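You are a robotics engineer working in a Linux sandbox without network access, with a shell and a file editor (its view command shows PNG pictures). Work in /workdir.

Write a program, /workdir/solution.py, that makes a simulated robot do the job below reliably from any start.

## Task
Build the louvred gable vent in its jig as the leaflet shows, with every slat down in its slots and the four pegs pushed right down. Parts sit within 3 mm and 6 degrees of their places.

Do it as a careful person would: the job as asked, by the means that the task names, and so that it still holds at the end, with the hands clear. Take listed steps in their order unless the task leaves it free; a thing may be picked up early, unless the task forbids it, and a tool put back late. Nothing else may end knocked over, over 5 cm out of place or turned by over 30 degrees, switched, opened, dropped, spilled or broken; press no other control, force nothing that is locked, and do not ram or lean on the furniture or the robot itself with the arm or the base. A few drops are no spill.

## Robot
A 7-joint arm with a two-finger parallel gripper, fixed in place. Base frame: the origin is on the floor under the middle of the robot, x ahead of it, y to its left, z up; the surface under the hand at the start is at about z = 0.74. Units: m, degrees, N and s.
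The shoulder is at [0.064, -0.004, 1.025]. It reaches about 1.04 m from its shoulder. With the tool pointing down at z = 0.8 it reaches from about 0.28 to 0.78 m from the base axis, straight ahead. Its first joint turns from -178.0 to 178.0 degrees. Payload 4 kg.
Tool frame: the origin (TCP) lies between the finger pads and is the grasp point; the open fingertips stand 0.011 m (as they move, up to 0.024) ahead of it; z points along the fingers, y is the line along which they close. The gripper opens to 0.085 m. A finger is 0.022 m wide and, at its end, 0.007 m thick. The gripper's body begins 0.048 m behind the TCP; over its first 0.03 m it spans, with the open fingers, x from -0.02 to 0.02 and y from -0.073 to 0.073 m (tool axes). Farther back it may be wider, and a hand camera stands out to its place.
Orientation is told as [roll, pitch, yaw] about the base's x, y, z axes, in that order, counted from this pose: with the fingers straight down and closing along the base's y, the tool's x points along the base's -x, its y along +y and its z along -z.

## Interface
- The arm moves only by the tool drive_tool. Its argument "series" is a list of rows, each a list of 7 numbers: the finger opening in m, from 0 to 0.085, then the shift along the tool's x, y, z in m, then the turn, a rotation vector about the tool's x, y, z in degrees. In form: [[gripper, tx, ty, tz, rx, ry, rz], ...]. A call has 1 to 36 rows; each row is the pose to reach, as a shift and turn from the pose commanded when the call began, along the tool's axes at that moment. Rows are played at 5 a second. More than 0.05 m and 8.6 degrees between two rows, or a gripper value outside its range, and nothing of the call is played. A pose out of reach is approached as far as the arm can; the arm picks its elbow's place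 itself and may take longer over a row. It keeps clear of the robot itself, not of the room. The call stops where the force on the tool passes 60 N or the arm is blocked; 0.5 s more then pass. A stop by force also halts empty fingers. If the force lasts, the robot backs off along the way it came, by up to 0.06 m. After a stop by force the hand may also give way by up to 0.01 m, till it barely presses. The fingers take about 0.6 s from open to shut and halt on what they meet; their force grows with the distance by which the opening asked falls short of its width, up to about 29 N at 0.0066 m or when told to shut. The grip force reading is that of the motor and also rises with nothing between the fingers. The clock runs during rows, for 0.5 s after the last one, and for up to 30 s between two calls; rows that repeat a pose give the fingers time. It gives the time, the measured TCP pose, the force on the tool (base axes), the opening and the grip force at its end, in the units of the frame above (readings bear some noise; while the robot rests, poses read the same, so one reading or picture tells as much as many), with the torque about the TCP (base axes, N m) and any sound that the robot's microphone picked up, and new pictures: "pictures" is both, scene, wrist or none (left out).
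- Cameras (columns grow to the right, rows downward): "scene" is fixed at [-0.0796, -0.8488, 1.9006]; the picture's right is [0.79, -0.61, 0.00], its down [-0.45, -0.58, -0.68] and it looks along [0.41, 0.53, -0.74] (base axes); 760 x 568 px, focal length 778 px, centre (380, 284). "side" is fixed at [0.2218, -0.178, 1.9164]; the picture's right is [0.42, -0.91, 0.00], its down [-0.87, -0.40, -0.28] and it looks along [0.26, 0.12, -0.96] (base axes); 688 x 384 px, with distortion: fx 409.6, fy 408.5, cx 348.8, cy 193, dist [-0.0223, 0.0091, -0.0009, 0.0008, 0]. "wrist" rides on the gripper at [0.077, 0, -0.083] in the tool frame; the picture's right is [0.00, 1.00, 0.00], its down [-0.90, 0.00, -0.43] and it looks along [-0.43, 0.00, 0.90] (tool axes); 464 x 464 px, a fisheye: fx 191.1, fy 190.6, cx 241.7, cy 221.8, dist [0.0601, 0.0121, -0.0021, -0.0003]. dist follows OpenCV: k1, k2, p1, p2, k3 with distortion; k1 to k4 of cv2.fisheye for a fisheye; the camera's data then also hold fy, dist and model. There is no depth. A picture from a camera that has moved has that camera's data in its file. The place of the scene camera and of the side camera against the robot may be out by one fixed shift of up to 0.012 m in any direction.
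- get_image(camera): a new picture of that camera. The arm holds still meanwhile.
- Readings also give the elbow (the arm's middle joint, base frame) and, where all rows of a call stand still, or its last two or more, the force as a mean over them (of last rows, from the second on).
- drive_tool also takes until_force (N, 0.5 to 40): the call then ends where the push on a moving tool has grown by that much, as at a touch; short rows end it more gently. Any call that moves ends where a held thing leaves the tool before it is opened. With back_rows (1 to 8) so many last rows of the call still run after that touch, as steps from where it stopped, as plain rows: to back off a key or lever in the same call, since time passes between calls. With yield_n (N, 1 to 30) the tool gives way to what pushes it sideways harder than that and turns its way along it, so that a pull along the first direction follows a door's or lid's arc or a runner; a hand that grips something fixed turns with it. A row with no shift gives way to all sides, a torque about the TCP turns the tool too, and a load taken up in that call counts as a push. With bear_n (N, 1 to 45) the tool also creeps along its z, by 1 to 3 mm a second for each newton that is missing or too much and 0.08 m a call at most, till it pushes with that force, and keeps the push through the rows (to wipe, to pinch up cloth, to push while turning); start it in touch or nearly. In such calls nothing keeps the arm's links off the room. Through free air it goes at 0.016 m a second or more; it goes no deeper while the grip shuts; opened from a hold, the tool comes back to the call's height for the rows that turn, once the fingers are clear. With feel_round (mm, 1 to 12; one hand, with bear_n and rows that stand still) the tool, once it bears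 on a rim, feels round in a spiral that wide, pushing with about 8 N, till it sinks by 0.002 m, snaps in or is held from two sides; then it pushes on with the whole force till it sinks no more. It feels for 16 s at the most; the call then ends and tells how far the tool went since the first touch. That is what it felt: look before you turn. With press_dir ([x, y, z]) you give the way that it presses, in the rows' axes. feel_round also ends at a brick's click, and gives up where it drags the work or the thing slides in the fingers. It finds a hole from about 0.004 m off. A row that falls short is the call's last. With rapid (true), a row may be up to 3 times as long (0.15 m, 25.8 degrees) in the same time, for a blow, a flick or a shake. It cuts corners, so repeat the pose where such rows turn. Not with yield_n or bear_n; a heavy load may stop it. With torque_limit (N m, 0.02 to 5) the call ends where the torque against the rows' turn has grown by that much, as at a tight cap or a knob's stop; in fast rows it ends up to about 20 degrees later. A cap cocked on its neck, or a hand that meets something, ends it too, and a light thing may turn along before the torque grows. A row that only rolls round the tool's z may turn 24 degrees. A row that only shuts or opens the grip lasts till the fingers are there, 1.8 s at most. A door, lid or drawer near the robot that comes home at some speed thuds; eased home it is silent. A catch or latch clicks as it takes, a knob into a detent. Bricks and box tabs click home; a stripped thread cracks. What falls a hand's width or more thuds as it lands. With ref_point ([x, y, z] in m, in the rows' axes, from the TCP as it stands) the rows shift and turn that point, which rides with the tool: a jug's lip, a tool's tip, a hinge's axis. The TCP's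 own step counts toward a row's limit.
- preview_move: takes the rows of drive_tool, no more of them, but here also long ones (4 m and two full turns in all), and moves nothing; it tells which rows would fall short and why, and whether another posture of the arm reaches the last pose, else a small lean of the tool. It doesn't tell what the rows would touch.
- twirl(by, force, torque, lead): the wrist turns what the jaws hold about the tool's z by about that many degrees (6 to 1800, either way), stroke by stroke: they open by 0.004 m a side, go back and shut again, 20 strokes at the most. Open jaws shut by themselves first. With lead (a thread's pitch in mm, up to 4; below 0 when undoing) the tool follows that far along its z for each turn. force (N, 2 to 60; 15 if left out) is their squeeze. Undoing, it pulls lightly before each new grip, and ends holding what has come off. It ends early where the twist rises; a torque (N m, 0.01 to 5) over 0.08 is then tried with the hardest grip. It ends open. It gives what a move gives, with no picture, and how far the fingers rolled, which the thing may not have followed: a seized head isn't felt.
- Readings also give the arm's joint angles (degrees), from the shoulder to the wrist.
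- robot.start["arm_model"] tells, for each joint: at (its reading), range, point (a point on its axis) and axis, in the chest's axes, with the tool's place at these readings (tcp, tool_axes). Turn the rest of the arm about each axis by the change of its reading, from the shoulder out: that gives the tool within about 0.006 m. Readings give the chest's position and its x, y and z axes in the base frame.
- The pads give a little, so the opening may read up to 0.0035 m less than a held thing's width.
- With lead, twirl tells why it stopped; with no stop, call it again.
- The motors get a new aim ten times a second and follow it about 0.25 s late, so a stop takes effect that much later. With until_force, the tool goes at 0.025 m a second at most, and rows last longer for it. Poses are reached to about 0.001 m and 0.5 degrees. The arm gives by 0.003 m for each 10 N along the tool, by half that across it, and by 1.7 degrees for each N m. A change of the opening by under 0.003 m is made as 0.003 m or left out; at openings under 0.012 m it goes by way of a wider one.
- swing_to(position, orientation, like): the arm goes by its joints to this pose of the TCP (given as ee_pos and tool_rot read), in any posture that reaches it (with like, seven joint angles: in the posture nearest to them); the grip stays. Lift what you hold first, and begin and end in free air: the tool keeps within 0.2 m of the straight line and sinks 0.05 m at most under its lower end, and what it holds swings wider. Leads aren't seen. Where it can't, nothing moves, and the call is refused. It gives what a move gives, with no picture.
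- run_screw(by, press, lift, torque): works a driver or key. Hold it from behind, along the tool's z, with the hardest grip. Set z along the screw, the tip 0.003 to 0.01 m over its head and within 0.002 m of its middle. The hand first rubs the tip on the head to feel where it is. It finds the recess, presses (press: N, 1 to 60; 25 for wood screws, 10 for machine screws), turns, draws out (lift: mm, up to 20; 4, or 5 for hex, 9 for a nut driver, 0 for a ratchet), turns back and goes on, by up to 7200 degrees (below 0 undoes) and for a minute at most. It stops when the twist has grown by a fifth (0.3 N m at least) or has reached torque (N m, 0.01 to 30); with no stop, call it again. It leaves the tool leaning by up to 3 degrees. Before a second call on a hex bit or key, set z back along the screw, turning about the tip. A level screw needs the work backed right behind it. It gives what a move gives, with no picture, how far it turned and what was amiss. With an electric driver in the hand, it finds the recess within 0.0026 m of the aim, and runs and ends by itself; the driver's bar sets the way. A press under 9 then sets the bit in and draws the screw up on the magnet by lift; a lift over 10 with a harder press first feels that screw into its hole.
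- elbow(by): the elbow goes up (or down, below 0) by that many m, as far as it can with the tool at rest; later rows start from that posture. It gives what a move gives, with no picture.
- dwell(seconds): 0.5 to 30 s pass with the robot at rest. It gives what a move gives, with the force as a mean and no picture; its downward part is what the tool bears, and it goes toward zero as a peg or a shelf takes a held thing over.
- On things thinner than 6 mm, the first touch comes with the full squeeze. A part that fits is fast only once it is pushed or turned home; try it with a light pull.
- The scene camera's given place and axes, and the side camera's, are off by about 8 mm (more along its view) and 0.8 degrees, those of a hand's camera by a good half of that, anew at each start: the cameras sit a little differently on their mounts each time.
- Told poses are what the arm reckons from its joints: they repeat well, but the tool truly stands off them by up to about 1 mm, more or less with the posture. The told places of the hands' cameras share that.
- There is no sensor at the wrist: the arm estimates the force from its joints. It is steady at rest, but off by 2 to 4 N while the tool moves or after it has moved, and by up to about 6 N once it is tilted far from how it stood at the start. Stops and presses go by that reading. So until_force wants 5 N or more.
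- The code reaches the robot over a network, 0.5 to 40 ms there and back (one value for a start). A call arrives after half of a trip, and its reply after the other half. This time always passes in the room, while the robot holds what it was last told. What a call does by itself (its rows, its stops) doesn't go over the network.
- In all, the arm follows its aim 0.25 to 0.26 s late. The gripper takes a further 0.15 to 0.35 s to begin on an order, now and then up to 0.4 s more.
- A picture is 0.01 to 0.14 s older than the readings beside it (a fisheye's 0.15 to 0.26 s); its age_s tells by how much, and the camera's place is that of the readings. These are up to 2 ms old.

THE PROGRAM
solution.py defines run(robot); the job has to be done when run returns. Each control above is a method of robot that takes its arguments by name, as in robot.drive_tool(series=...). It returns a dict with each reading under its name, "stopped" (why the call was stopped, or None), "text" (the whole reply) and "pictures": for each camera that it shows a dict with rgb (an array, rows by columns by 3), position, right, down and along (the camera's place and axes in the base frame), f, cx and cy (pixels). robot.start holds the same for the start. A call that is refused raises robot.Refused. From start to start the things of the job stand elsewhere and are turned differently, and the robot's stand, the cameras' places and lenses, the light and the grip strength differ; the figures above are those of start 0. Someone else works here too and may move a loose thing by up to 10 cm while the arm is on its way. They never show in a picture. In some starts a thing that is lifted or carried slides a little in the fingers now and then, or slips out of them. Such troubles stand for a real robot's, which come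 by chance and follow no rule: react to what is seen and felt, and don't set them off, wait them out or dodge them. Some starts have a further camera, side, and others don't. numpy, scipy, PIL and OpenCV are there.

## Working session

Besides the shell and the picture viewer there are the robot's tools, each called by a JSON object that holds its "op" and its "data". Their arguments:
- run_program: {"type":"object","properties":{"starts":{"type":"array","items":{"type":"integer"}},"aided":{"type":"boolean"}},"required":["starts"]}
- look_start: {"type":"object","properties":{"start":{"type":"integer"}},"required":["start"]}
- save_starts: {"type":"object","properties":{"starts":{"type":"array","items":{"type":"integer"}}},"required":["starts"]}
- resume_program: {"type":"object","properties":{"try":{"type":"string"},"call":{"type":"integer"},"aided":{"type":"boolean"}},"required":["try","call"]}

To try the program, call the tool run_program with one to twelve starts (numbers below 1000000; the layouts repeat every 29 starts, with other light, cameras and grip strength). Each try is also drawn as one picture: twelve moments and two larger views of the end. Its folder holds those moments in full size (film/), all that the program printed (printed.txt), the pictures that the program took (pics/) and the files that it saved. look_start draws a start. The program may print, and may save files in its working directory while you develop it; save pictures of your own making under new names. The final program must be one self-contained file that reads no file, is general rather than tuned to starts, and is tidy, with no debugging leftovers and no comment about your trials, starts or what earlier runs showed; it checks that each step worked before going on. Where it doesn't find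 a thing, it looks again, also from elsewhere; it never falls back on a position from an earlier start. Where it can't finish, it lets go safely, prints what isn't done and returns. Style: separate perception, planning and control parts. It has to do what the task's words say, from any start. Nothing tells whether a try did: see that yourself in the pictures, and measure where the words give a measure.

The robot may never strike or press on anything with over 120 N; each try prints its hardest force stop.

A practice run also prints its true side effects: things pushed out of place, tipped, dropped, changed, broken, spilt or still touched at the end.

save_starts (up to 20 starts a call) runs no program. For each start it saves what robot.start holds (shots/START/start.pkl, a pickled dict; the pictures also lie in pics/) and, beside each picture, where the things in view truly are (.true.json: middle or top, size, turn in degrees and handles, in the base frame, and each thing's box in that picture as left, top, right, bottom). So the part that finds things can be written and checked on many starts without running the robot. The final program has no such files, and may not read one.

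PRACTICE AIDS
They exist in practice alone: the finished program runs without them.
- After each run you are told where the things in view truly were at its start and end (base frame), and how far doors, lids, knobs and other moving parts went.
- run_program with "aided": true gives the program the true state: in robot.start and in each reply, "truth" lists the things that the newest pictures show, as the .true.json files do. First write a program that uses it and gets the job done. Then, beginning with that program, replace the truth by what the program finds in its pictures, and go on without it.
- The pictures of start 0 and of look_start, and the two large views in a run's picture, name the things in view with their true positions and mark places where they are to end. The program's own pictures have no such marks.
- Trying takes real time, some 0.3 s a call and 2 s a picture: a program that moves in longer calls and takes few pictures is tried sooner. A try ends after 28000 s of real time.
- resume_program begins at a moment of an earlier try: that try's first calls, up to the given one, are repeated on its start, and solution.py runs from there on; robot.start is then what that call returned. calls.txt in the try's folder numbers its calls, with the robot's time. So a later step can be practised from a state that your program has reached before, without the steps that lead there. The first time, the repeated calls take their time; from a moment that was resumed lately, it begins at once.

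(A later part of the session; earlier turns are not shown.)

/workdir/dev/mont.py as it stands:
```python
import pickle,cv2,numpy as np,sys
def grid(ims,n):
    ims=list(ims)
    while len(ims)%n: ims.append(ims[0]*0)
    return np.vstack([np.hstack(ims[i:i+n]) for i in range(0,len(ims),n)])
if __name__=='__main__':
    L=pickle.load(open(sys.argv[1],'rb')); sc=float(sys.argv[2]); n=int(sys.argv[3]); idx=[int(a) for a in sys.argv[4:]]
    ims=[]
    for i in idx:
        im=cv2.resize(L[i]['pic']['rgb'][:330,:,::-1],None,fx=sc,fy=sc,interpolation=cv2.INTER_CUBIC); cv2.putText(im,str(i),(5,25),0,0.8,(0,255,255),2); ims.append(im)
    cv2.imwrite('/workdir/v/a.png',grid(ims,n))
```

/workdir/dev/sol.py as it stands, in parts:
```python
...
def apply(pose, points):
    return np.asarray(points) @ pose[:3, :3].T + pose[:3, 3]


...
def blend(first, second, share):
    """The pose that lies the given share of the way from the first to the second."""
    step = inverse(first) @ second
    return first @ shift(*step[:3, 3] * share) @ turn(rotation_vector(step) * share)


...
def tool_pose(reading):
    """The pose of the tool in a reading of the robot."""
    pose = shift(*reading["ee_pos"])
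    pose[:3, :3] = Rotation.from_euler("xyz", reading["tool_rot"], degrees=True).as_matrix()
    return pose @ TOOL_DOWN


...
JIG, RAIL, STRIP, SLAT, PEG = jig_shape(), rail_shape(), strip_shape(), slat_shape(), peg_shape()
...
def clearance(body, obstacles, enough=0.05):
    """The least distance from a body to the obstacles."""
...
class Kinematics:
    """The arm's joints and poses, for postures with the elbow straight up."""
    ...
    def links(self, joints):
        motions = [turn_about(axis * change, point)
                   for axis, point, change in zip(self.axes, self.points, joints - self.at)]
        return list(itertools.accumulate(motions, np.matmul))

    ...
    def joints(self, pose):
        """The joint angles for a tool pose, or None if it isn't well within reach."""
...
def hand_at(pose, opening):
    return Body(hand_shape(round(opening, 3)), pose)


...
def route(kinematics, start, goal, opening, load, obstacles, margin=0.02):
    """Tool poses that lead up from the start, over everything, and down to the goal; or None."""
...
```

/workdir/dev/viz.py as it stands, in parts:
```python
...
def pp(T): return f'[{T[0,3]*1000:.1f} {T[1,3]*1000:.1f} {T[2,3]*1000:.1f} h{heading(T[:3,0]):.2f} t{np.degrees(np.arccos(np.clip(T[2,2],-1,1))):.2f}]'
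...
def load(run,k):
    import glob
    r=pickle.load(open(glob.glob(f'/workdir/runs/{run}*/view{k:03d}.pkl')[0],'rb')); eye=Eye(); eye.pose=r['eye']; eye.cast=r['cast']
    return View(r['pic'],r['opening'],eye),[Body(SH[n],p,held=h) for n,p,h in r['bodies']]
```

{"op": "run_program", "data": {"starts": [100,101,102,103], "aided": true}}

```text
start 100: the program ran to its end; ended at 530 s after 146 calls; force stops 0; side effects: none; picture: runs/017_start100/film.png
truly, at the start (base frame, m): front jamb middle [0.378, -0.052, 0.765], turned -99.0 degrees; louvre slat middle [0.677, 0.424, 0.776], turned -118.0 degrees; louvre slat middle [0.66, 0.392, 0.776], turned -118.0 degrees; louvre slat middle [0.644, 0.36, 0.776], turned -118.0 degrees; louvre slat middle [0.627, 0.328, 0.776], turned -118.0 degrees; louvre slat middle [0.61, 0.296, 0.776], turned -118.0 degrees; louvre slat middle [0.593, 0.265, 0.776], turned -118.0 degrees; notched rail middle [0.547, -0.25, 0.765], turned -15.0 degrees; notched rail middle [0.502, -0.327, 0.765], turned 6.0 degrees; cover strip middle [0.459, -0.398, 0.747], turned -1.0 degrees; cover strip middle [0.482, -0.501, 0.747], turned 1.0 degrees; tall peg middle [0.426, 0.319, 0.79], turned -116.0 degrees; tall peg middle [0.41, 0.287, 0.79], turned -116.0 degrees; tall peg middle [0.395, 0.254, 0.79], turned -116.0 degrees; tall peg middle [0.379, 0.222, 0.79], turned -116.0 degrees; narrow peg block middle [0.402, 0.27, 0.756], turned -116.0 degrees
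truly, at the end (base frame, m): front jamb middle [0.405, -0.038, 0.765], turned -90.0 degrees; louvre slat middle [0.677, 0.424, 0.776], turned -118.0 degrees; louvre slat middle [0.66, 0.392, 0.776], turned -118.0 degrees; louvre slat middle [0.644, 0.36, 0.776], turned -118.0 degrees; louvre slat middle [0.627, 0.328, 0.776], turned -118.0 degrees; louvre slat middle [0.61, 0.296, 0.776], turned -118.0 degrees; louvre slat middle [0.593, 0.265, 0.776], turned -118.0 degrees; notched rail middle [0.547, -0.25, 0.765], turned -15.0 degrees; notched rail middle [0.502, -0.327, 0.765], turned 6.0 degrees; cover strip middle [0.459, -0.398, 0.747], turned -1.0 degrees; cover strip middle [0.482, -0.501, 0.747], turned 1.0 degrees; tall peg middle [0.426, 0.319, 0.79], turned -116.0 degrees; tall peg middle [0.41, 0.287, 0.79], turned -116.0 degrees; tall peg middle [0.395, 0.254, 0.79], turned -116.0 degrees; tall peg middle [0.379, 0.222, 0.79], turned -116.0 degrees; back jamb middle [0.612, -0.03, 0.777], turned -90.0 degrees
Not done: front jamb and all steps after it, because no part can be brought there.

start 101: the program ran to its end; ended at 1358 s after 573 calls; force stops 0; side effects: none; picture: runs/017_start101/film.png
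truly, at the start (base frame, m): front jamb middle [0.448, 0.2, 0.765], turned -44.0 degrees; louvre slat middle [0.174, 0.764, 0.776], turned -66.0 degrees; louvre slat middle [0.189, 0.731, 0.776], turned -66.0 degrees; louvre slat middle [0.204, 0.699, 0.776], turned -66.0 degrees; louvre slat middle [0.218, 0.666, 0.776], turned -66.0 degrees; louvre slat middle [0.233, 0.633, 0.776], turned -66.0 degrees; louvre slat middle [0.248, 0.6, 0.776], turned -66.0 degrees; notched rail middle [0.557, 0.269, 0.765], turned 17.0 degrees; notched rail middle [0.685, 0.214, 0.765], turned 54.0 degrees; cover strip middle [0.847, 0.2, 0.747], turned -134.0 degrees; cover strip middle [0.695, 0.125, 0.747], turned 45.0 degrees; tall peg middle [0.122, 0.566, 0.79], turned -64.0 degrees; tall peg middle [0.137, 0.534, 0.79], turned -64.0 degrees; tall peg middle [0.153, 0.501, 0.79], turned -64.0 degrees; tall peg middle [0.169, 0.469, 0.79], turned -64.0 degrees; back jamb middle [0.489, 0.518, 0.777], turned -45.0 degrees
truly, at the end (base frame, m): front jamb middle [0.381, 0.409, 0.777], turned -45.0 degrees; louvre slat middle [0.5, 0.4, 0.777], turned 135.0 degrees; louvre slat middle [0.473, 0.426, 0.777], turned -45.0 degrees; louvre slat middle [0.446, 0.454, 0.777], turned -45.0 degrees; louvre slat middle [0.366, 0.534, 0.777], turned 135.0 degrees; louvre slat middle [0.393, 0.508, 0.777], turned 135.0 degrees; louvre slat middle [0.42, 0.481, 0.777], turned 135.0 degrees; notched rail middle [0.336, 0.563, 0.777], turned 45.0 degrees; notched rail middle [0.534, 0.365, 0.777], turned 45.0 degrees; cover strip middle [0.381, 0.409, 0.81], turned -45.0 degrees; cover strip middle [0.489, 0.519, 0.81], turned 135.0 degrees; tall peg middle [0.132, 0.616, 0.746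], turned 43.0 degrees; tall peg middle [0.48, 0.31, 0.795], turned 134.0 degrees; tall peg middle [0.39, 0.618, 0.795], turned -150.0 degrees; tall peg middle [0.588, 0.419, 0.794], turned 134.0 degrees; back jamb middle [0.489, 0.518, 0.777], turned -45.0 degrees
Not done: peg 4 and all steps after it, because no part can be brought there.

start 102: the program ran to its end; ended at 1191 s after 517 calls; force stops 0; side effects: none; picture: runs/017_start102/film.png
truly, at the start (base frame, m): front jamb middle [0.321, -0.27, 0.765], turned -83.0 degrees; louvre slat middle [0.508, 0.233, 0.776], turned -66.0 degrees; louvre slat middle [0.523, 0.201, 0.776], turned -66.0 degrees; louvre slat middle [0.538, 0.168, 0.776], turned -66.0 degrees; louvre slat middle [0.552, 0.135, 0.776], turned -66.0 degrees; louvre slat middle [0.567, 0.102, 0.776], turned -66.0 degrees; louvre slat middle [0.582, 0.069, 0.776], turned -66.0 degrees; notched rail middle [0.524, -0.406, 0.765], turned 169.0 degrees; notched rail middle [0.604, -0.486, 0.765], turned -9.0 degrees; cover strip middle [0.508, -0.711, 0.747], turned -9.0 degrees; cover strip middle [0.448, -0.567, 0.747], turned -2.0 degrees; tall peg middle [0.335, 0.095, 0.79], turned -78.0 degrees; tall peg middle [0.343, 0.06, 0.79], turned -78.0 degrees; tall peg middle [0.35, 0.024, 0.79], turned -78.0 degrees; tall peg middle [0.358, -0.011, 0.79], turned -78.0 degrees; slat block middle [0.545, 0.151, 0.753], turned -66.0 degrees
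truly, at the end (base frame, m): front jamb middle [0.458, -0.181, 0.777], turned -90.0 degrees; louvre slat middle [0.536, -0.271, 0.777], turned -90.0 degrees; louvre slat middle [0.536, -0.233, 0.777], turned -90.0 degrees; louvre slat middle [0.536, -0.195, 0.777], turned -90.0 degrees; louvre slat middle [0.536, -0.157, 0.777], turned -90.0 degrees; louvre slat middle [0.536, -0.119, 0.777], turned -90.0 degrees; louvre slat middle [0.537, -0.081, 0.777], turned -90.0 degrees; notched rail middle [0.536, -0.321, 0.777], turned -180.0 degrees; notched rail middle [0.536, -0.041, 0.777], turned 0.0 degrees; cover strip middle [0.459, -0.182, 0.81], turned 90.0 degrees; cover strip middle [0.613, -0.181, 0.81], turned 90.0 degrees; tall peg middle [0.613, -0.32, 0.795], turned -168.0 degrees; tall peg middle [0.613, -0.04, 0.795], turned -92.0 degrees; tall peg middle [0.459, -0.321, 0.795], turned -100.0 degrees; tall peg middle [0.459, -0.041, 0.795], turned -104.0 degrees; narrow peg block middle [0.348, 0.042, 0.756], turned -78.0 degrees

start 103: the program ran to its end; ended at 1940 s after 625 calls; force stops 0; side effects: vent rail on the floor; picture: runs/017_start103/film.png
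truly, at the start (base frame, m): front jamb middle [0.326, -0.026, 0.765], turned 94.0 degrees; louvre slat middle [0.618, 0.452, 0.776], turned -94.0 degrees; louvre slat middle [0.616, 0.416, 0.776], turned -94.0 degrees; louvre slat middle [0.614, 0.38, 0.776], turned -94.0 degrees; louvre slat middle [0.611, 0.344, 0.776], turned -94.0 degrees; louvre slat middle [0.609, 0.308, 0.776], turned -94.0 degrees; louvre slat middle [0.607, 0.272, 0.776], turned -94.0 degrees; notched rail middle [0.506, -0.222, 0.765], turned 8.0 degrees; notched rail middle [0.476, -0.29, 0.765], turned 1.0 degrees; cover strip middle [0.532, -0.352, 0.747], turned 0.0 degrees; cover strip middle [0.469, -0.458, 0.747], turned 178.0 degrees; tall peg middle [0.417, 0.378, 0.79], turned -89.0 degrees; tall peg middle [0.418, 0.342, 0.79], turned -89.0 degrees; tall peg middle [0.418, 0.306, 0.79], turned -89.0 degrees; tall peg middle [0.419, 0.27, 0.79], turned -89.0 degrees; back jamb middle [0.612, 0.02, 0.777], turned -90.0 degrees
truly, at the end (base frame, m): front jamb middle [0.458, 0.02, 0.777], turned -90.0 degrees; louvre slat middle [0.535, 0.081, 0.777], turned -90.0 degrees; louvre slat middle [0.536, 0.119, 0.777], turned 90.0 degrees; louvre slat middle [0.536, 0.043, 0.777], turned -90.0 degrees; louvre slat middle [0.536, 0.005, 0.777], turned -90.0 degrees; louvre slat middle [0.536, -0.033, 0.777], turned -90.0 degrees; louvre slat middle [0.536, -0.071, 0.777], turned -90.0 degrees; notched rail middle [0.536, -0.12, 0.777], turned 0.0 degrees; notched rail middle [0.517, -0.253, 0.012], turned 0.0 degrees; cover strip middle [0.532, -0.352, 0.747], turned 0.0 degrees; cover strip middle [0.469, -0.458, 0.747], turned 178.0 degrees; tall peg middle [0.417, 0.378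, 0.79], turned -89.0 degrees; tall peg middle [0.418, 0.342, 0.79], turned -89.0 degrees; tall peg middle [0.418, 0.306, 0.79], turned -89.0 degrees; tall peg middle [0.419, 0.27, 0.79], turned -89.0 degrees; narrow peg block middle [0.418, 0.324, 0.756], turned -89.0 degrees
Not done: rail 2 and all steps after it, because the arm was stopped on its way.
```

```bash
cd /workdir/runs; for d in 017_*; do echo "== $d"; grep -E "TROUBLE|PUSH|pushed|PARK|interim|end |find_part|DROPPED|after drop|Trace" $d/notes.txt | cut -c1-200 | head -70; done
```

```text
== 017_start100
c42 v17 DROPPED at row 7 [458.3 -22.7 836.1 h-89.70 t160.10]
c42 v17 TROUBLE dropped for practice | None
c51 v21   find_part front jamb 0.442 [405.3 -39.1 765.0 h-90.30 t0.00] last [377.8 -51.8 765.1 h-99.19 t0.00]
c65 v28   find_part front jamb 0.763 [405.3 -38.3 765.1 h-90.31 t179.99] last [377.8 -51.8 765.1 h-99.19 t0.00]
c65 v28   interim move 20.5
c73 v32   interim move 21.1
c81 v36   interim move 21.6
c89 v40   interim move 21
c97 v44   interim move 21.5
c105 v48   interim move 22.9
c113 v52   interim move 21.5
c121 v56   interim move 21.5
c129 v60   interim move 22.4
c137 v64   interim move 23.1
c145 v68   interim move 23.3
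c145 v68 TROUBLE no part can be brought there | None
c145 v68 == after drop front jamb 291
c146 v68 end 530 332 MB 473
== 017_start101
c42 v17 DROPPED at row 6 [454.8 264.6 899.9 h135.90 t160.40]
c42 v17 TROUBLE dropped for practice | None
c51 v21   find_part front jamb 0.893 [414.0 211.2 752.1 h-49.96 t90.00] last [448.1 199.9 765.1 h-43.66 t0.00]
c60 v24 PARK [506.0 144.7 904.0 h136.34 t90.00] [506.0 144.7 904.0 | -101.72 40.75 101.72]
c67 v26   interim move 9.46
c72 v27 TROUBLE it is not where it was | None
c95 v33 == after drop front jamb 28.7
c227 v61 DROPPED at row 4 [204.2 739.9 904.7 h27.80 t159.77]
c227 v61 TROUBLE dropped for practice | None
c236 v65   find_part slat 0.743 [101.2 776.9 743.8 h46.71 t90.03] last [174.6 764.1 775.5 h24.31 t0.02]
c245 v68 PARK [390.2 255.2 812.0 h1.34 t90.00] [390.2 255.2 812.0 | 1.05 -90.00 1.05]
c253 v70   interim move 4
c255 v70 TROUBLE the arm was stopped on its way | None
c282 v76 == after drop slat 6 14.6
c294 v79 DROPPED at row 3 [668.1 230.4 916.6 h52.50 t170.20]
c294 v79 TROUBLE dropped for practice | None
c303 v83   find_part rail 0.919 [687.8 212.8 764.7 h49.26 t0.00] last [684.8 213.7 764.8 h53.53 t0.00]
c324 v89 == after drop rail 1 3.91
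c358 v98 DROPPED at row 7 [660.2 267.7 882.2 h74.60 t170.80]
c358 v98 TROUBLE dropped for practice | None
c367 v102   find_part cover strip 0.945 [677.6 220.6 747.6 h64.28 t0.00] last [695.2 125.0 747.2 h44.97 t0.00]
c384 v108 == after drop cover strip 1 3.04
c487 v132 DROPPED at row 6 [149.8 559.6 946.7 h89.30 t179.46]
c487 v132 TROUBLE dropped for practice | None
c496 v136   find_part peg 0.423 [132.5 616.2 746.0 h133.38 t90.03] last [122.1 566.2 790.6 h115.78 t0.15]
c510 v143   find_part peg 0.419 [132.1 616.7 746.1 h-46.65 t89.88] last [122.1 566.2 790.6 h115.78 t0.15]
c524 v150   find_part peg 0.62 [515.7 665.2 797.8 h98.18 t116.12] last [122.1 566.2 790.6 h115.78 t0.15]
c531 v152 TROUBLE the fingers missed it | None
c536 v154   interim move 3.71
c540 v156   interim move 3.67
c544 v158   interim move 3.61
c548 v160   interim move 3.65
c552 v162   interim move 3.68
c556 v164   interim move 3.88
c560 v166   interim move 3.79
c564 v168   interim move 3.75
c568 v170   interim move 3.72
c572 v172   interim move 3.81
c572 v172 TROUBLE no part can be brought there | None
c572 v172 == after drop peg 4 83.8
c573 v172 end 1.36e+03 179 MB 505
== 017_start102
c42 v17 DROPPED at row 8 [405.9 -220.0 901.8 h-86.90 t160.00]
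c42 v17 TROUBLE dropped for practice | None
c51 v21   find_part front jamb 0.929 [328.5 -262.0 752.1 h-75.71 t89.76] last [320.4 -270.0 765.1 h-82.61 t0.00]
c60 v24 PARK [320.4 -270.0 904.0 h7.39 t90.00] [320.4 -270.0 904.0 | 5.81 -89.86 5.81]
c67 v26   interim move 12
c86 v31 == after drop front jamb 29.8
c98 v34 DROPPED at row 7 [570.0 2.5 899.2 h17.40 t168.31]
c98 v34 TROUBLE dropped for practice | None
c107 v38   find_part slat 0.825 [564.5 32.2 768.0 h12.02 t0.00] last [581.8 68.5 776.0 h24.54 t0.03]
c129 v43 == after drop slat 1 12.1
c209 v61 TROUBLE it slipped out of the fingers | stopped in row 5: the held thing left the tool; the commanded pose is now the measured one
c218 v65   find_part slat 0.823 [520.2 198.6 775.6 h24.23 t0.16] last [522.8 199.6 775.7 h24.50 t0.02]
c298 v84 DROPPED at row 18 [578.2 -97.9 915.4 h-1.70 t169.90]
c298 v84 TROUBLE dropped for practice | None
c307 v88   find_part rail 0.95 [606.4 -147.7 826.5 h-2.84 t0.00] last [603.7 -486.3 764.8 h-8.67 t0.00]
c328 v94 == after drop rail 2 16.4
c340 v97 DROPPED at row 5 [500.7 -497.6 880.5 h16.80 t170.50]
c340 v97 TROUBLE dropped for practice | None
c349 v101   find_part cover strip 0.96 [477.1 -531.2 747.3 h9.58 t0.00] last [447.3 -567.0 747.4 h-1.65 t0.00]
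c366 v107 == after drop cover strip 1 2.93
c398 v116 DROPPED at row 5 [407.8 71.6 959.0 h-79.70 t179.37]
c398 v116 TROUBLE dropped for practice | None
c407 v120   find_part peg 0.724 [421.1 80.1 746.0 h-9.31 t90.00] last [335.5 94.9 790.5 h-77.66 t0.73]
c417 v123 PARK [523.9 -406.8 746.0 h34.13 t90.00] [523.9 -406.8 746.0 | 26.73 -87.09 26.73]
c424 v125   interim move 19.9
c447 v130 == after drop peg 1 25.9
c517 v145 end 1.19e+03 117 MB 266
== 017_start103
c42 v17 DROPPED at row 3 [328.4 -32.5 900.1 h89.60 t165.39]
c42 v17 TROUBLE dropped for practice | None
c51 v21   find_part front jamb 0.785 [321.6 -28.1 765.1 h91.54 t0.03] last [325.8 -26.5 765.1 h94.01 t0.00]
c71 v27 == after drop front jamb 16.4
c75 v28 TROUBLE it is not where it was | None
c224 v67 DROPPED at row 10 [611.0 118.7 905.7 h-1.70 t165.96]
c224 v67 TROUBLE dropped for practice | None
c233 v71   find_part slat 0.599 [585.9 153.3 796.5 h-1.08 t42.48] last [606.6 272.3 775.6 h-3.64 t0.14]
c255 v76 == after drop slat 6 14
c267 v79 DROPPED at row 7 [509.8 -207.0 915.8 h0.50 t170.20]
c267 v79 TROUBLE dropped for practice | None
c276 v83   find_part rail 0.779 [506.9 -282.8 751.9 h9.09 t90.00] last [476.3 -290.1 764.9 h1.18 t0.00]
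c297 v89 == after drop rail 1 18.9
c307 v92 PARK [325.8 -26.5 840.6 h94.01 t90.00] [325.8 -26.5 840.6 | 72.23 -67.34 72.23]
c314 v94   interim move 9.7
c318 v95 TROUBLE it is not where it was | None
c323 v97   find_part rail 0.305 [407.6 -6.2 868.3 h93.78 t143.13] last [325.8 -26.5 840.6 h94.01 t90.00]
c337 v104   find_part rail 0.318 [778.6 -93.6 800.6 h99.08 t41.44] last [325.8 -26.5 840.6 h94.01 t90.00]
c351 v111   find_part rail 0.249 [-49.7 -724.4 765.0 h-177.05 t0.00] last [325.8 -26.5 840.6 h94.01 t90.00]
c351 v111   interim move 4.46e-05
c359 v115   find_part rail 0.293 [751.0 94.0 765.0 h101.04 t0.00] last [325.8 -26.5 840.6 h94.01 t90.00]
c373 v122   find_part rail 0.241 [783.3 -98.1 765.0 h-90.50 t0.00] last [325.8 -26.5 840.6 h94.01 t90.00]
c387 v129   find_part rail 0.25 [782.7 -97.7 765.0 h90.21 t0.00] last [325.8 -26.5 840.6 h94.01 t90.00]
c387 v129   interim move 3.92e-05
c395 v133   find_part rail 0.301 [297.4 -0.1 816.6 h89.79 t136.68] last [325.8 -26.5 840.6 h94.01 t90.00]
c409 v140   find_part rail 0.254 [802.0 -86.8 765.0 h100.53 t0.00] last [325.8 -26.5 840.6 h94.01 t90.00]
c423 v147   find_part rail 0.251 [782.9 -97.5 765.0 h-87.92 t0.00] last [325.8 -26.5 840.6 h94.01 t90.00]
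c423 v147   interim move 2.13e-05
c431 v151   find_part rail 0.293 [297.7 0.2 816.2 h89.99 t133.91] last [325.8 -26.5 840.6 h94.01 t90.00]
c445 v158   find_part rail 0.273 [775.4 -101.5 801.6 h99.65 t56.02] last [325.8 -26.5 840.6 h94.01 t90.00]
c459 v165   find_part rail 0.245 [781.1 -97.4 765.0 h-86.64 t0.00] last [325.8 -26.5 840.6 h94.01 t90.00]
c459 v165   interim move 3.13e-05
c467 v169   find_part rail 0.289 [297.7 0.2 816.5 h89.79 t134.75] last [325.8 -26.5 840.6 h94.01 t90.00]
c481 v176   find_part rail 0.264 [-24.5 -723.2 765.0 h-178.74 t0.00] last [325.8 -26.5 840.6 h94.01 t90.00]
c495 v183   find_part rail 0.244 [782.9 -97.9 765.0 h91.86 t0.00] last [325.8 -26.5 840.6 h94.01 t90.00]
c495 v183   interim move 2.77e-05
c503 v187   find_part rail 0.301 [751.6 95.2 765.0 h100.16 t0.00] last [325.8 -26.5 840.6 h94.01 t90.00]
c517 v194   find_part rail 0.275 [783.4 -96.5 765.0 h-87.85 t0.00] last [325.8 -26.5 840.6 h94.01 t90.00]
c531 v201   find_part rail 0.283 [780.7 -97.0 765.0 h-86.31 t0.00] last [325.8 -26.5 840.6 h94.01 t90.00]
c531 v201   interim move 2.91e-05
c539 v205   find_part rail 0.282 [298.2 -0.1 816.7 h89.71 t134.55] last [325.8 -26.5 840.6 h94.01 t90.00]
c553 v212   find_part rail 0.284 [777.9 -105.5 796.8 h99.01 t49.01] last [325.8 -26.5 840.6 h94.01 t90.00]
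c567 v219   find_part rail 0.217 [-51.3 -720.6 765.0 h-0.27 t0.00] last [325.8 -26.5 840.6 h94.01 t90.00]
c567 v219   interim move 3.07e-05
c575 v223   find_part rail 0.462 [759.0 101.5 765.0 h92.70 t0.00] last [325.8 -26.5 840.6 h94.01 t90.00]
c586 v228 TROUBLE the arm was stopped on its way | None
c594 v232   find_part rail 0.403 [753.2 99.0 765.0 h95.62 t0.00] last [325.8 -26.5 840.6 h94.01 t90.00]
c605 v237 TROUBLE the arm was stopped on its way | None
c613 v241   find_part rail 0.264 [297.4 -0.2 816.5 h89.33 t135.06] last [325.8 -26.5 840.6 h94.01 t90.00]
c624 v246 TROUBLE the arm was stopped on its way | None
c624 v246 TROUBLE the arm was stopped on its way | None
c625 v246 end 1.94e+03 1.1e+03 MB 565
```

```bash
cd /workdir/dev; cat show.py; grep -nE "^c(29[7-9]|30[0-9]|31[0-9]|32[0-3]) " ../runs/017_start103/notes.txt | cut -c1-220; sed -n '305,319p' ../runs/017_start103/trace.txt | cut -c1-420; python3 show.py 017_start103 1 3 1 92 93 94 95 96 97
```

```text
from viz import *
import sys
run,sc,n,over=sys.argv[1],float(sys.argv[2]),int(sys.argv[3]),int(sys.argv[4]); ims=[]
for k in map(int,sys.argv[5:]):
    v,B=load(run,k); im=draw(v,B if over else [],sc,330); cv2.putText(im,str(k),(5,25),0,0.8,(0,255,255),2); ims.append(im)
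save(ims,n)
105:c297 v89   seated 0.921 [0.2 -0.0 -0.2 | 0.06 0.03 0.12]
106:c297 v89 == after drop rail 1 18.9
107:c297 v89 rail 2 rail [506.9 -282.8 751.9 h9.09 t90.00] cost 2.54 hold [-11.5 15.1 -0.0 | 86.94 27.41 27.41] 0.07 0
108:c300 v90   confirm rail 1 0.963 [-0.1 -0.1 -0.1 | -0.00 -0.11 -0.00]
109:c303 v91   confirm rail 2 0.96 [-0.1 -0.1 0.2 | -0.00 -0.02 -0.00]
110:c307 v92   held 0.0499 [-0.0 0.0 -0.0 | -0.01 0.10 -0.08]
111:c307 v92 PARK [325.8 -26.5 840.6 h94.01 t90.00] [325.8 -26.5 840.6 | 72.23 -67.34 72.23]
112:c309 v93   aim 0.801 [0.4 -0.4 -0.0 | -0.01 0.02 0.02] bite 19.3
113:c311 v94   aim 0.714 [0.1 -0.5 0.1 | 0.10 0.11 0.47] bite 18.8
114:c312 v94   down -0.337 [-1.1, -2.5, 0.9]
115:c314 v94   interim move 9.7
116:c314 v94 rail 2 rail [325.8 -26.5 840.6 h94.01 t90.00] cost 0.48 hold [-6.0 0.0 30.5 | 178.46 -0.00 23.49] 0.044 0
117:c318 v95   confirm rail 1 0.147 NO
118:c318 v95 TROUBLE it is not where it was | None
119:c323 v97   confirm rail 2 0.0638 NO
120:c323 v97   find_group rail 1 0.133 [417.6 34.0 765.0 h-89.86 t0.00]
121:c323 v97   find_part rail 0.305 [407.6 -6.2 868.3 h93.78 t143.13] last [325.8 -26.5 840.6 h94.01 t90.00]
305 drive_tool {'series': ([0.0, 0.0, 0.0, 0.0, 0.0, 0.0, 0.0], 3)} -> clock: 800.4; ee_pos: [0.4952, -0.2847, 0.7666]; tool_rot: [0.4, 35.0, -171.0]; force: [-1.5, 1.8, -0.3]; mean force: [-1.02, 1.23, -0.04]; ft_torque: [-0.11, -0.24, -0.03]; opening: 0.0499; grip_force: 25.2; joint angles: [-76.3, 54.4, -38.9, 114.1, -14.9, 1.7, 79.5]; elbow: [0.134, -0.332, 1.2731]; joints allow a turn about the tool's z of: [320
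306 drive_tool {'series': ([0.0, 0.0, 0.0, 0.0, 0.0, 0.0, 0.0], 1), 'pictures': 'wrist'} -> clock: 801.1; ee_pos: [0.4953, -0.2847, 0.7666]; tool_rot: [0.4, 35.0, -171.0]; force: [-0.7, 1.7, -0.6]; mean force: [-1.13, 1.62, -0.36]; ft_torque: [-0.12, -0.11, -0.06]; opening: 0.0499; grip_force: 24.7; joint angles: [-76.3, 54.4, -38.9, 114.1, -14.9, 1.7, 79.5]; elbow: [0.134, -0.332, 1.2731]; joints allow a turn about 
307 drive_tool {'series': ([0.0, 0.0172, 0.0002, -0.0246, 0.0, 0.0, 0.0], 4), 'until_force': 20} -> clock: 802.8; ee_pos: [0.496, -0.2847, 0.7966]; tool_rot: [0.4, 35.0, -171.0]; force: [-0.3, -0.1, -1.4]; ft_torque: [-0.04, 0.03, 0.1]; opening: 0.0499; grip_force: 25.1; joint angles: [-76.3, 49.8, -39.1, 113.9, -15.8, 5.6, 77.7]; elbow: [0.129, -0.3111, 1.3]; joints allow a turn about the tool's z of: [310.0, -180.0
308 drive_tool {'series': ([0.0, -0.0459, -0.2793, -0.1323, 1.1693, -89.8839, 5.1718], 30)} -> clock: 809.3; ee_pos: [0.3402, -0.026, 0.8774]; tool_rot: [-0.2, -55.1, -175.7]; force: [0.0, -0.4, -0.8]; ft_torque: [0.1, -0.07, 0.15]; opening: 0.0499; grip_force: 25.4; joint angles: [-10.1, 52.3, -15.7, 87.4, 10.7, 97.6, -6.2]; elbow: [0.386, -0.064, 1.283]; joints allow a turn about the tool's z of: [240.0, -220.0]; c
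309 drive_tool {'series': ([0.0, 0.0, 0.0, 0.0, 0.0, 0.0, 0.0], 1), 'pictures': 'wrist'} -> clock: 810.0; ee_pos: [0.3404, -0.0263, 0.8779]; tool_rot: [-0.2, -55.0, -175.7]; force: [-0.3, -0.7, -0.9]; mean force: [-0.26, -0.69, -0.77]; ft_torque: [0.07, -0.01, 0.13]; opening: 0.0499; grip_force: 24.9; joint angles: [-10.2, 52.2, -15.7, 87.4, 10.7, 97.6, -6.2]; elbow: [0.385, -0.0639, 1.2842]; joints allow a turn abou
310 drive_tool {'series': ([0.0, 0.0145, -0.0004, 0.0088, -0.0116, 0.1583, 0.2748], 2)} -> clock: 811.5; ee_pos: [0.3416, -0.0252, 0.8604]; tool_rot: [0.4, -54.7, -176.2]; force: [-2.1, -1.8, -0.3]; ft_torque: [0.18, -0.26, 0.07]; opening: 0.0499; grip_force: 25.0; joint angles: [-9.8, 53.8, -15.3, 87.7, 11.0, 95.4, -6.6]; elbow: [0.393, -0.0632, 1.2749]; joints allow a turn about the tool's z of: [240.0, -220.0]; ch
311 drive_tool {'series': ([0.0, 0.0, 0.0, 0.0, 0.0, 0.0, 0.0], 1), 'pictures': 'wrist'} -> clock: 812.2; ee_pos: [0.3416, -0.0252, 0.8609]; tool_rot: [0.4, -54.6, -176.2]; force: [-2.3, -1.7, -0.1]; mean force: [-2.19, -1.71, -0.21]; ft_torque: [0.17, -0.29, 0.11]; opening: 0.0499; grip_force: 24.4; joint angles: [-9.8, 53.7, -15.3, 87.7, 11.0, 95.4, -6.6]; elbow: [0.3921, -0.0631, 1.275]; joints allow a turn about 
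312 drive_tool {'series': ([0.0, 0.0166, -0.0001, 0.0111, 0.0351, -0.713, 0.0232], 9), 'until_force': 10} -> clock: 814.8; ee_pos: [0.3418, -0.0257, 0.8521]; tool_rot: [0.3, -55.3, -176.2]; force: [-1.1, -2.5, 0.9]; ft_torque: [0.29, -0.13, -0.02]; opening: 0.0499; grip_force: 24.8; joint angles: [-9.6, 55.1, -15.0, 87.1, 11.1, 95.2, -6.5]; elbow: [0.399, -0.063, 1.267]; joints allow a turn about the tool's z of: [24
313 drive_tool {'series': ([0.057, 0.0, 0.0, 0.0, 0.0, 0.0, 0.0], 3)} -> clock: 816.3; ee_pos: [0.3419, -0.0257, 0.8522]; tool_rot: [0.3, -55.3, -176.2]; force: [-1.0, -2.5, 1.1]; mean force: [-0.97, -2.41, 1.13]; ft_torque: [0.27, -0.15, -0.04]; opening: 0.0577; grip_force: 0.0; joint angles: [-9.6, 55.1, -15.0, 87.1, 11.1, 95.2, -6.5]; elbow: [0.399, -0.063, 1.267]; joints allow a turn about the tool's z of: [240.0
314 drive_tool {'series': ([0.057, 0.0252, 0.0, -0.036, 0.0, 0.0, 0.0], 5)} -> clock: 817.8; ee_pos: [0.3859, -0.0229, 0.8524]; tool_rot: [0.3, -55.4, -176.1]; force: [-1.1, -1.6, 0.8]; ft_torque: [0.11, -0.31, 0.18]; opening: 0.0577; grip_force: 0.1; joint angles: [-8.0, 59.0, -14.4, 76.4, 11.0, 101.8, -5.5]; elbow: [0.416, -0.0559, 1.2429]; joints allow a turn about the tool's z of: [230.0, -210.0]; chest position:
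315 drive_tool {'series': ([0.044, 0.0, 0.0, 0.0, 0.0, 0.0, 0.0], 3)} -> clock: 819.4; ee_pos: [0.3858, -0.023, 0.8523]; tool_rot: [0.3, -55.4, -176.1]; force: [-1.1, -1.6, 0.8]; mean force: [-1.13, -1.59, 0.81]; ft_torque: [0.11, -0.32, 0.18]; opening: 0.0443; grip_force: 0.1; joint angles: [-8.0, 59.0, -14.4, 76.4, 11.0, 101.7, -5.5]; elbow: [0.416, -0.0559, 1.2429]; joints allow a turn about the tool's z of: [230.
316 drive_tool {'series': ([0.044, -0.0596, 0.07, 0.043, 82.2119, -15.5007, 37.8389], 36)} -> clock: 827.1; ee_pos: [0.3212, -0.0963, 0.8768]; tool_rot: [-0.3, -75.3, 94.1]; force: [0.0, -1.3, 0.6]; ft_torque: [0.13, 0.19, 0.08]; opening: 0.0443; grip_force: 0.0; joint angles: [-49.8, 58.8, 7.7, 98.1, -33.4, 98.5, -7.1]; elbow: [0.288, -0.2791, 1.2421]; joints allow a turn about the tool's z of: [190.0, -290.0]; ches
317 drive_tool {'series': ([0.044, 0.0305, -0.0094, 0.003, -0.2162, 0.3001, 0.0214], 1)} -> clock: 827.8; ee_pos: [0.3315, -0.1013, 0.8465]; tool_rot: [-0.2, -74.7, 94.0]; force: [-0.8, -1.1, 0.8]; ft_torque: [0.22, 0.11, 0.0]; opening: 0.0443; grip_force: 0.0; joint angles: [-49.3, 62.6, 7.5, 95.1, -34.3, 97.0, -7.0]; elbow: [0.2999, -0.2869, 1.2169]; joints allow a turn about the tool's z of: [190.0, -280.0]; chest
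318 drive_tool {'series': ([0.044, 0.0, 0.0, 0.0, 0.0, 0.0, 0.0], 1), 'pictures': 'wrist'} -> clock: 828.5; ee_pos: [0.3314, -0.1013, 0.8465]; tool_rot: [-0.1, -74.5, 93.8]; force: [-0.9, -0.7, 0.8]; mean force: [-0.92, -0.73, 0.78]; ft_torque: [0.13, 0.11, 0.09]; opening: 0.0443; grip_force: 0.1; joint angles: [-49.3, 62.5, 7.5, 95.2, -34.3, 96.8, -7.0]; elbow: [0.3001, -0.2871, 1.2178]; joints allow a turn about th
319 drive_tool {'series': ([0.044, -0.0859, 0.0707, 0.1259, -62.6345, 54.767, -82.0021], 34)} -> clock: 836.0; ee_pos: [0.2508, 0.0377, 0.8957]; tool_rot: [-0.1, -0.2, -168.2]; force: [-1.2, -1.0, 1.8]; ft_torque: [0.05, -0.25, 0.06]; opening: 0.0443; grip_force: 0.0; joint angles: [-7.1, -0.5, -17.4, 140.4, -0.4, 40.4, 1.8]; elbow: [0.053, -0.0049, 1.4458]; joints allow a turn about the tool's z of: [170.0, -170.0];
```

View /workdir/v/a.png

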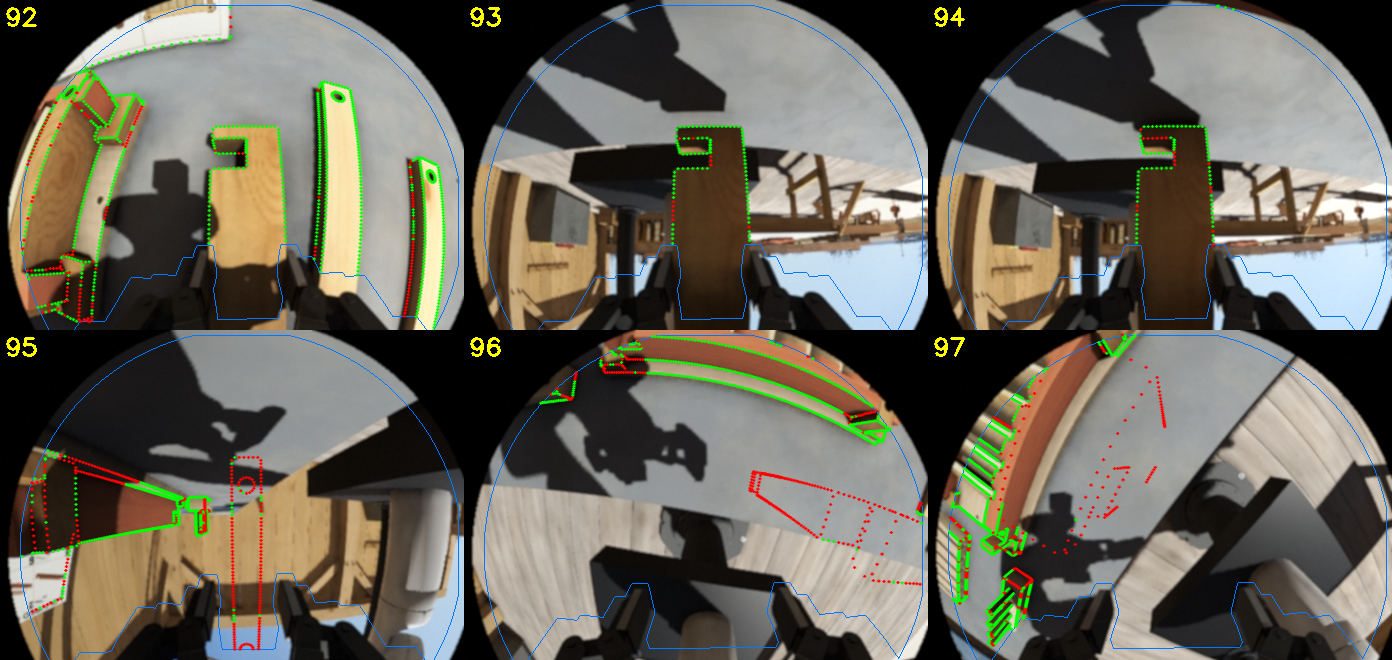

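```bash
cd /workdir/dev; sed -n '312,319p' ../runs/017_start103/trace.txt | sed 's/joint angles.*chest axes[^;]*;//' | cut -c1-700; ls ../runs/017_start103 | grep -v view; ls ../runs/017_start103/film; python3 - <<'EOF'
import pickle
for k in (93,94,95,96):
    r=pickle.load(open(f'/workdir/runs/017_start103/view{k:03d}.pkl','rb'))
    print(k,[ (t['name'],t.get('centre'),t.get('yaw'),{a:b for a,b in t.items() if a not in('name','centre','yaw','box','size')}) for t in r['truth'] or [] if 'rail' in t['name']])
EOF
```

```text
312 drive_tool {'series': ([0.0, 0.0166, -0.0001, 0.0111, 0.0351, -0.713, 0.0232], 9), 'until_force': 10} -> clock: 814.8; ee_pos: [0.3418, -0.0257, 0.8521]; tool_rot: [0.3, -55.3, -176.2]; force: [-1.1, -2.5, 0.9]; ft_torque: [0.29, -0.13, -0.02]; opening: 0.0499; grip_force: 24.8;  stopped in row 7: the force on the tool changed by as much as was asked; the commanded pose now lies on the row's line, as far along as the tool got
313 drive_tool {'series': ([0.057, 0.0, 0.0, 0.0, 0.0, 0.0, 0.0], 3)} -> clock: 816.3; ee_pos: [0.3419, -0.0257, 0.8522]; tool_rot: [0.3, -55.3, -176.2]; force: [-1.0, -2.5, 1.1]; mean force: [-0.97, -2.41, 1.13]; ft_torque: [0.27, -0.15, -0.04]; opening: 0.0577; grip_force: 0.0; joint angles: [-9.6, 55.1, -15.0, 87.1, 11.1, 95.2, -6.5]; elbow: [0.399, -0.063, 1.267]; joints allow a turn about the tool's z of: [240.0, -220.0]; chest position: [0.0001, -0.0001, 1.0247]; chest axes: [[1.0, 0.0, 0.0], [0.0, 1.0, 0.0], [0.0, 0.0, 1.0]]
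314 drive_tool {'series': ([0.057, 0.0252, 0.0, -0.036, 0.0, 0.0, 0.0], 5)} -> clock: 817.8; ee_pos: [0.3859, -0.0229, 0.8524]; tool_rot: [0.3, -55.4, -176.1]; force: [-1.1, -1.6, 0.8]; ft_torque: [0.11, -0.31, 0.18]; opening: 0.0577; grip_force: 0.1; joint angles: [-8.0, 59.0, -14.4, 76.4, 11.0, 101.8, -5.5]; elbow: [0.416, -0.0559, 1.2429]; joints allow a turn about the tool's z of: [230.0, -210.0]; chest position: [0.0001, -0.0001, 1.0247]; chest axes: [[1.0, 0.0, 0.0], [0.0, 1.0, 0.0], [0.0, 0.0, 1.0]]
315 drive_tool {'series': ([0.044, 0.0, 0.0, 0.0, 0.0, 0.0, 0.0], 3)} -> clock: 819.4; ee_pos: [0.3858, -0.023, 0.8523]; tool_rot: [0.3, -55.4, -176.1]; force: [-1.1, -1.6, 0.8]; mean force: [-1.13, -1.59, 0.81]; ft_torque: [0.11, -0.32, 0.18]; opening: 0.0443; grip_force: 0.1; joint angles: [-8.0, 59.0, -14.4, 76.4, 11.0, 101.7, -5.5]; elbow: [0.416, -0.0559, 1.2429]; joints allow a turn about the tool's z of: [230.0, -210.0]; chest position: [0.0001, -0.0001, 1.0247]; chest axes: [[1.0, 0.0, 0.0], [0.0, 1.0, 0.0], [0.0, 0.0, 1.0]]
316 drive_tool {'series': ([0.044, -0.0596, 0.07, 0.043, 82.2119, -15.5007, 37.8389], 36)} -> clock: 827.1; ee_pos: [0.3212, -0.0963, 0.8768]; tool_rot: [-0.3, -75.3, 94.1]; force: [0.0, -1.3, 0.6]; ft_torque: [0.13, 0.19, 0.08]; opening: 0.0443; grip_force: 0.0;  heard: thud
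317 drive_tool {'series': ([0.044, 0.0305, -0.0094, 0.003, -0.2162, 0.3001, 0.0214], 1)} -> clock: 827.8; ee_pos: [0.3315, -0.1013, 0.8465]; tool_rot: [-0.2, -74.7, 94.0]; force: [-0.8, -1.1, 0.8]; ft_torque: [0.22, 0.11, 0.0]; opening: 0.0443; grip_force: 0.0; joint angles: [-49.3, 62.6, 7.5, 95.1, -34.3, 97.0, -7.0]; elbow: [0.2999, -0.2869, 1.2169]; joints allow a turn about the tool's z of: [190.0, -280.0]; chest position: [0.0001, -0.0001, 1.0247]; chest axes: [[1.0, 0.0, 0.0], [0.0, 1.0, 0.0], [0.0, 0.0, 1.0]]
318 drive_tool {'series': ([0.044, 0.0, 0.0, 0.0, 0.0, 0.0, 0.0], 1), 'pictures': 'wrist'} -> clock: 828.5; ee_pos: [0.3314, -0.1013, 0.8465]; tool_rot: [-0.1, -74.5, 93.8]; force: [-0.9, -0.7, 0.8]; mean force: [-0.92, -0.73, 0.78]; ft_torque: [0.13, 0.11, 0.09]; opening: 0.0443; grip_force: 0.1; joint angles: [-49.3, 62.5, 7.5, 95.2, -34.3, 96.8, -7.0]; elbow: [0.3001, -0.2871, 1.2178]; joints allow a turn about the tool's z of: [190.0, -280.0]; chest position: [0.0001, -0.0001, 1.0247]; chest axes: [[1.0, 0.0, 0.0], [0.0, 1.0, 0.0], [0.0, 0.0, 1.0]]
319 drive_tool {'series': ([0.044, -0.0859, 0.0707, 0.1259, -62.6345, 54.767, -82.0021], 34)} -> clock: 836.0; ee_pos: [0.2508, 0.0377, 0.8957]; tool_rot: [-0.1, -0.2, -168.2]; force: [-1.2, -1.0, 1.8]; ft_torque: [0.05, -0.25, 0.06]; opening: 0.0443; grip_force: 0.0; joint angles: [-7.1, -0.5, -17.4, 140.4, -0.4, 40.4, 1.8]; elbow: [0.053, -0.0049, 1.4458]; joints allow a turn about the tool's z of: [170.0, -170.0]; chest position: [0.0001, -0.0001, 1.0247]; chest axes: [[1.0, 0.0, 0.0], [0.0, 1.0, 0.0], [0.0, 0.0, 1.0]]
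calls.txt
film
film.png
notes.txt
pics
printed.txt
solution.py
trace.txt
00_0s.png
01_44s.png
02_110s.png
03_172s.png
04_304s.png
05_426s.png
06_538s.png
07_749s.png
08_1105s.png
09_1407s.png
10_1664s.png
11_1940s.png
93 [('notched rail', [0.536, -0.12, 0.777], 0.0, {'tilt': 0, 'foot_top_z': [0.752, 0.802]}), ('notched rail', [0.326, -0.027, 0.867], 112.0, {'tilt': 90, 'foot_top_z': [0.765, 0.968]})]
94 [('notched rail', [0.536, -0.12, 0.777], 0.0, {'tilt': 0, 'foot_top_z': [0.752, 0.802]}), ('notched rail', [0.327, -0.027, 0.849], -9.0, {'tilt': 90, 'foot_top_z': [0.748, 0.951]})]
95 [('notched rail', [0.536, -0.12, 0.777], 0.0, {'tilt': 0, 'foot_top_z': [0.752, 0.802]}), ('notched rail', [0.517, -0.253, 0.012], 0.0, {'tilt': 90, 'foot_top_z': [0.0, 0.024]})]
96 [('notched rail', [0.536, -0.12, 0.777], 0.0, {'tilt': 0, 'foot_top_z': [0.752, 0.802]}), ('notched rail', [0.517, -0.253, 0.012], 0.0, {'tilt': 90, 'foot_top_z': [0.0, 0.024]})]
```

```bash
cd /workdir/dev; cat > t50.py <<'EOF'
from viz import *
import sys
run='017_start103'
v,B=load(run,95); rail=[b for b in B if b.shape is RAIL and b.highest>0.9][0]
K=Kinematics(pickle.load(open('/workdir/shots/16/start.pkl','rb')))
start=tool_pose(dict(ee_pos=[0.3858,-0.023,0.8523],tool_rot=[0.3,-55.4,-176.1])); goal=tool_pose(dict(ee_pos=[0.3314,-0.1013,0.8465],tool_rot=[-0.1,-74.5,93.8]))
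P=route(K,start,goal,0.044,None,B)
print(len(P))
last=start
for p in [start]+P:
    c=min(clearance(hand_at(blend(last,p,s),0.044),[rail],0.1) for s in (0.25,0.5,0.75,1)); j=K.joints(p); L=K.links(j)
    e,w=apply(L[3],K.points[3]),apply(L[5],K.points[5])
    print(pp(p),'%.0f'%(c*1000),j.round(0),w.round(3)); last=p
EOF
OMP_NUM_THREADS=1 python3 t50.py; grep -E "^ *31[3-8]" ../runs/017_start103/calls.txt | cut -c1-1800
```

```text
26
[385.8 -23.0 852.3 h3.90 t124.60] 24 [ -0.  58.   0.  77.   4. 101.   3.] [ 0.64 -0.    1.03]
[306.0 -17.3 1023.2 h3.91 t124.60] -8 [  0.  34.   0.  89.   4. 112.   4.] [0.56 0.   1.2 ]
[301.3 -20.7 1023.0 h0.71 t124.07] 64 [ -2.  34.   0.  90.   2. 112.   3.] [ 0.56 -0.02  1.2 ]
[296.8 -23.7 1022.9 h-2.52 t123.50] 65 [ -5.  34.   0.  90.   1. 112.   2.] [ 0.55 -0.04  1.19]
[292.7 -26.5 1023.0 h-5.77 t122.90] 66 [ -7.  34.   0.  91.  -0. 112.   1.] [ 0.55 -0.06  1.19]
[288.8 -28.9 1023.3 h-9.05 t122.28] 67 [-10.  34.   0.  92.  -2. 112.  -0.] [ 0.55 -0.08  1.19]
[285.2 -31.1 1023.8 h-12.35 t121.62] 66 [-12.  34.   0.  92.  -3. 112.  -1.] [ 0.54 -0.1   1.19]
[282.0 -33.1 1024.4 h-15.68 t120.94] 63 [-15.  34.   0.  93.  -5. 112.  -2.] [ 0.53 -0.12  1.18]
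[279.1 -35.0 1025.2 h-19.05 t120.24] 61 [-17.  34.   0.  93.  -6. 112.  -3.] [ 0.53 -0.14  1.18]
[276.5 -36.7 1026.1 h-22.44 t119.51] 60 [-19.  34.   0.  94.  -7. 112.  -4.] [ 0.52 -0.16  1.18]
[274.3 -38.4 1027.2 h-25.87 t118.75] 59 [-22.  34.   0.  95.  -9. 112.  -5.] [ 0.51 -0.18  1.18]
[272.5 -40.0 1028.5 h-29.34 t117.98] 59 [-24.  34.   0.  95. -10. 112.  -6.] [ 0.5  -0.2   1.17]
[271.0 -41.6 1029.9 h-32.85 t117.18] 59 [-27.  34.   0.  96. -11. 112.  -7.] [ 0.49 -0.21  1.17]
[269.8 -43.3 1031.4 h-36.41 t116.37] 61 [-29.  34.   0.  97. -13. 112.  -8.] [ 0.47 -0.23  1.17]
[269.0 -45.1 1033.1 h-40.02 t115.54] 64 [-32.  34.   0.  97. -14. 112.  -9.] [ 0.46 -0.25  1.17]
[268.5 -47.0 1034.9 h-43.69 t114.69] 67 [-34.  34.   0.  98. -15. 112. -10.] [ 0.45 -0.26  1.16]
[268.3 -49.0 1036.8 h-47.42 t113.82] 72 [-36.  34.   0.  98. -17. 112. -11.] [ 0.44 -0.28  1.16]
[268.3 -51.3 1038.9 h-51.23 t112.94] 77 [-39.  34.   0.  99. -18. 112. -12.] [ 0.42 -0.29  1.16]
[268.6 -53.8 1041.1 h-55.12 t112.05] 83 [-41.  34.   0. 100. -20. 112. -13.] [ 0.41 -0.3   1.16]
[269.2 -56.6 1043.4 h-59.10 t111.14] 87 [-44.  34.   0. 100. -21. 112. -14.] [ 0.39 -0.32  1.16]
[269.9 -59.6 1045.8 h-63.20 t110.22] 89 [-46.  34.   0. 101. -22. 112. -15.] [ 0.38 -0.33  1.15]
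[270.8 -63.0 1048.3 h-67.43 t109.29] 91 [-49.  34.   0. 102. -24. 112. -16.] [ 0.36 -0.34  1.15]
[271.8 -66.8 1050.9 h-71.81 t108.36] 93 [-51.  34.   0. 102. -25. 112. -17.] [ 0.34 -0.35  1.15]
[272.9 -70.9 1053.6 h-76.38 t107.41] 95 [-53.  34.   0. 103. -26. 112. -18.] [ 0.33 -0.36  1.15]
[274.1 -75.5 1056.4 h-81.15 t106.46] 98 [-56.  34.   0. 103. -28. 112. -19.] [ 0.31 -0.37  1.14]
[275.3 -80.4 1059.3 h-86.18 t105.49] 100 [-58.  34.   0. 104. -29. 112. -20.] [ 0.29 -0.38  1.14]
[331.4 -101.3 846.5 h-86.20 t105.50] 18 [-54.  62.   0.  95. -31.  94. -12.] [ 0.35 -0.4   0.93]
313 816.3 s drive_tool
314 817.8 s drive_tool
315 819.4 s drive_tool
316 827.1 s drive_tool
317 827.8 s drive_tool
318 828.5 s drive_tool
```

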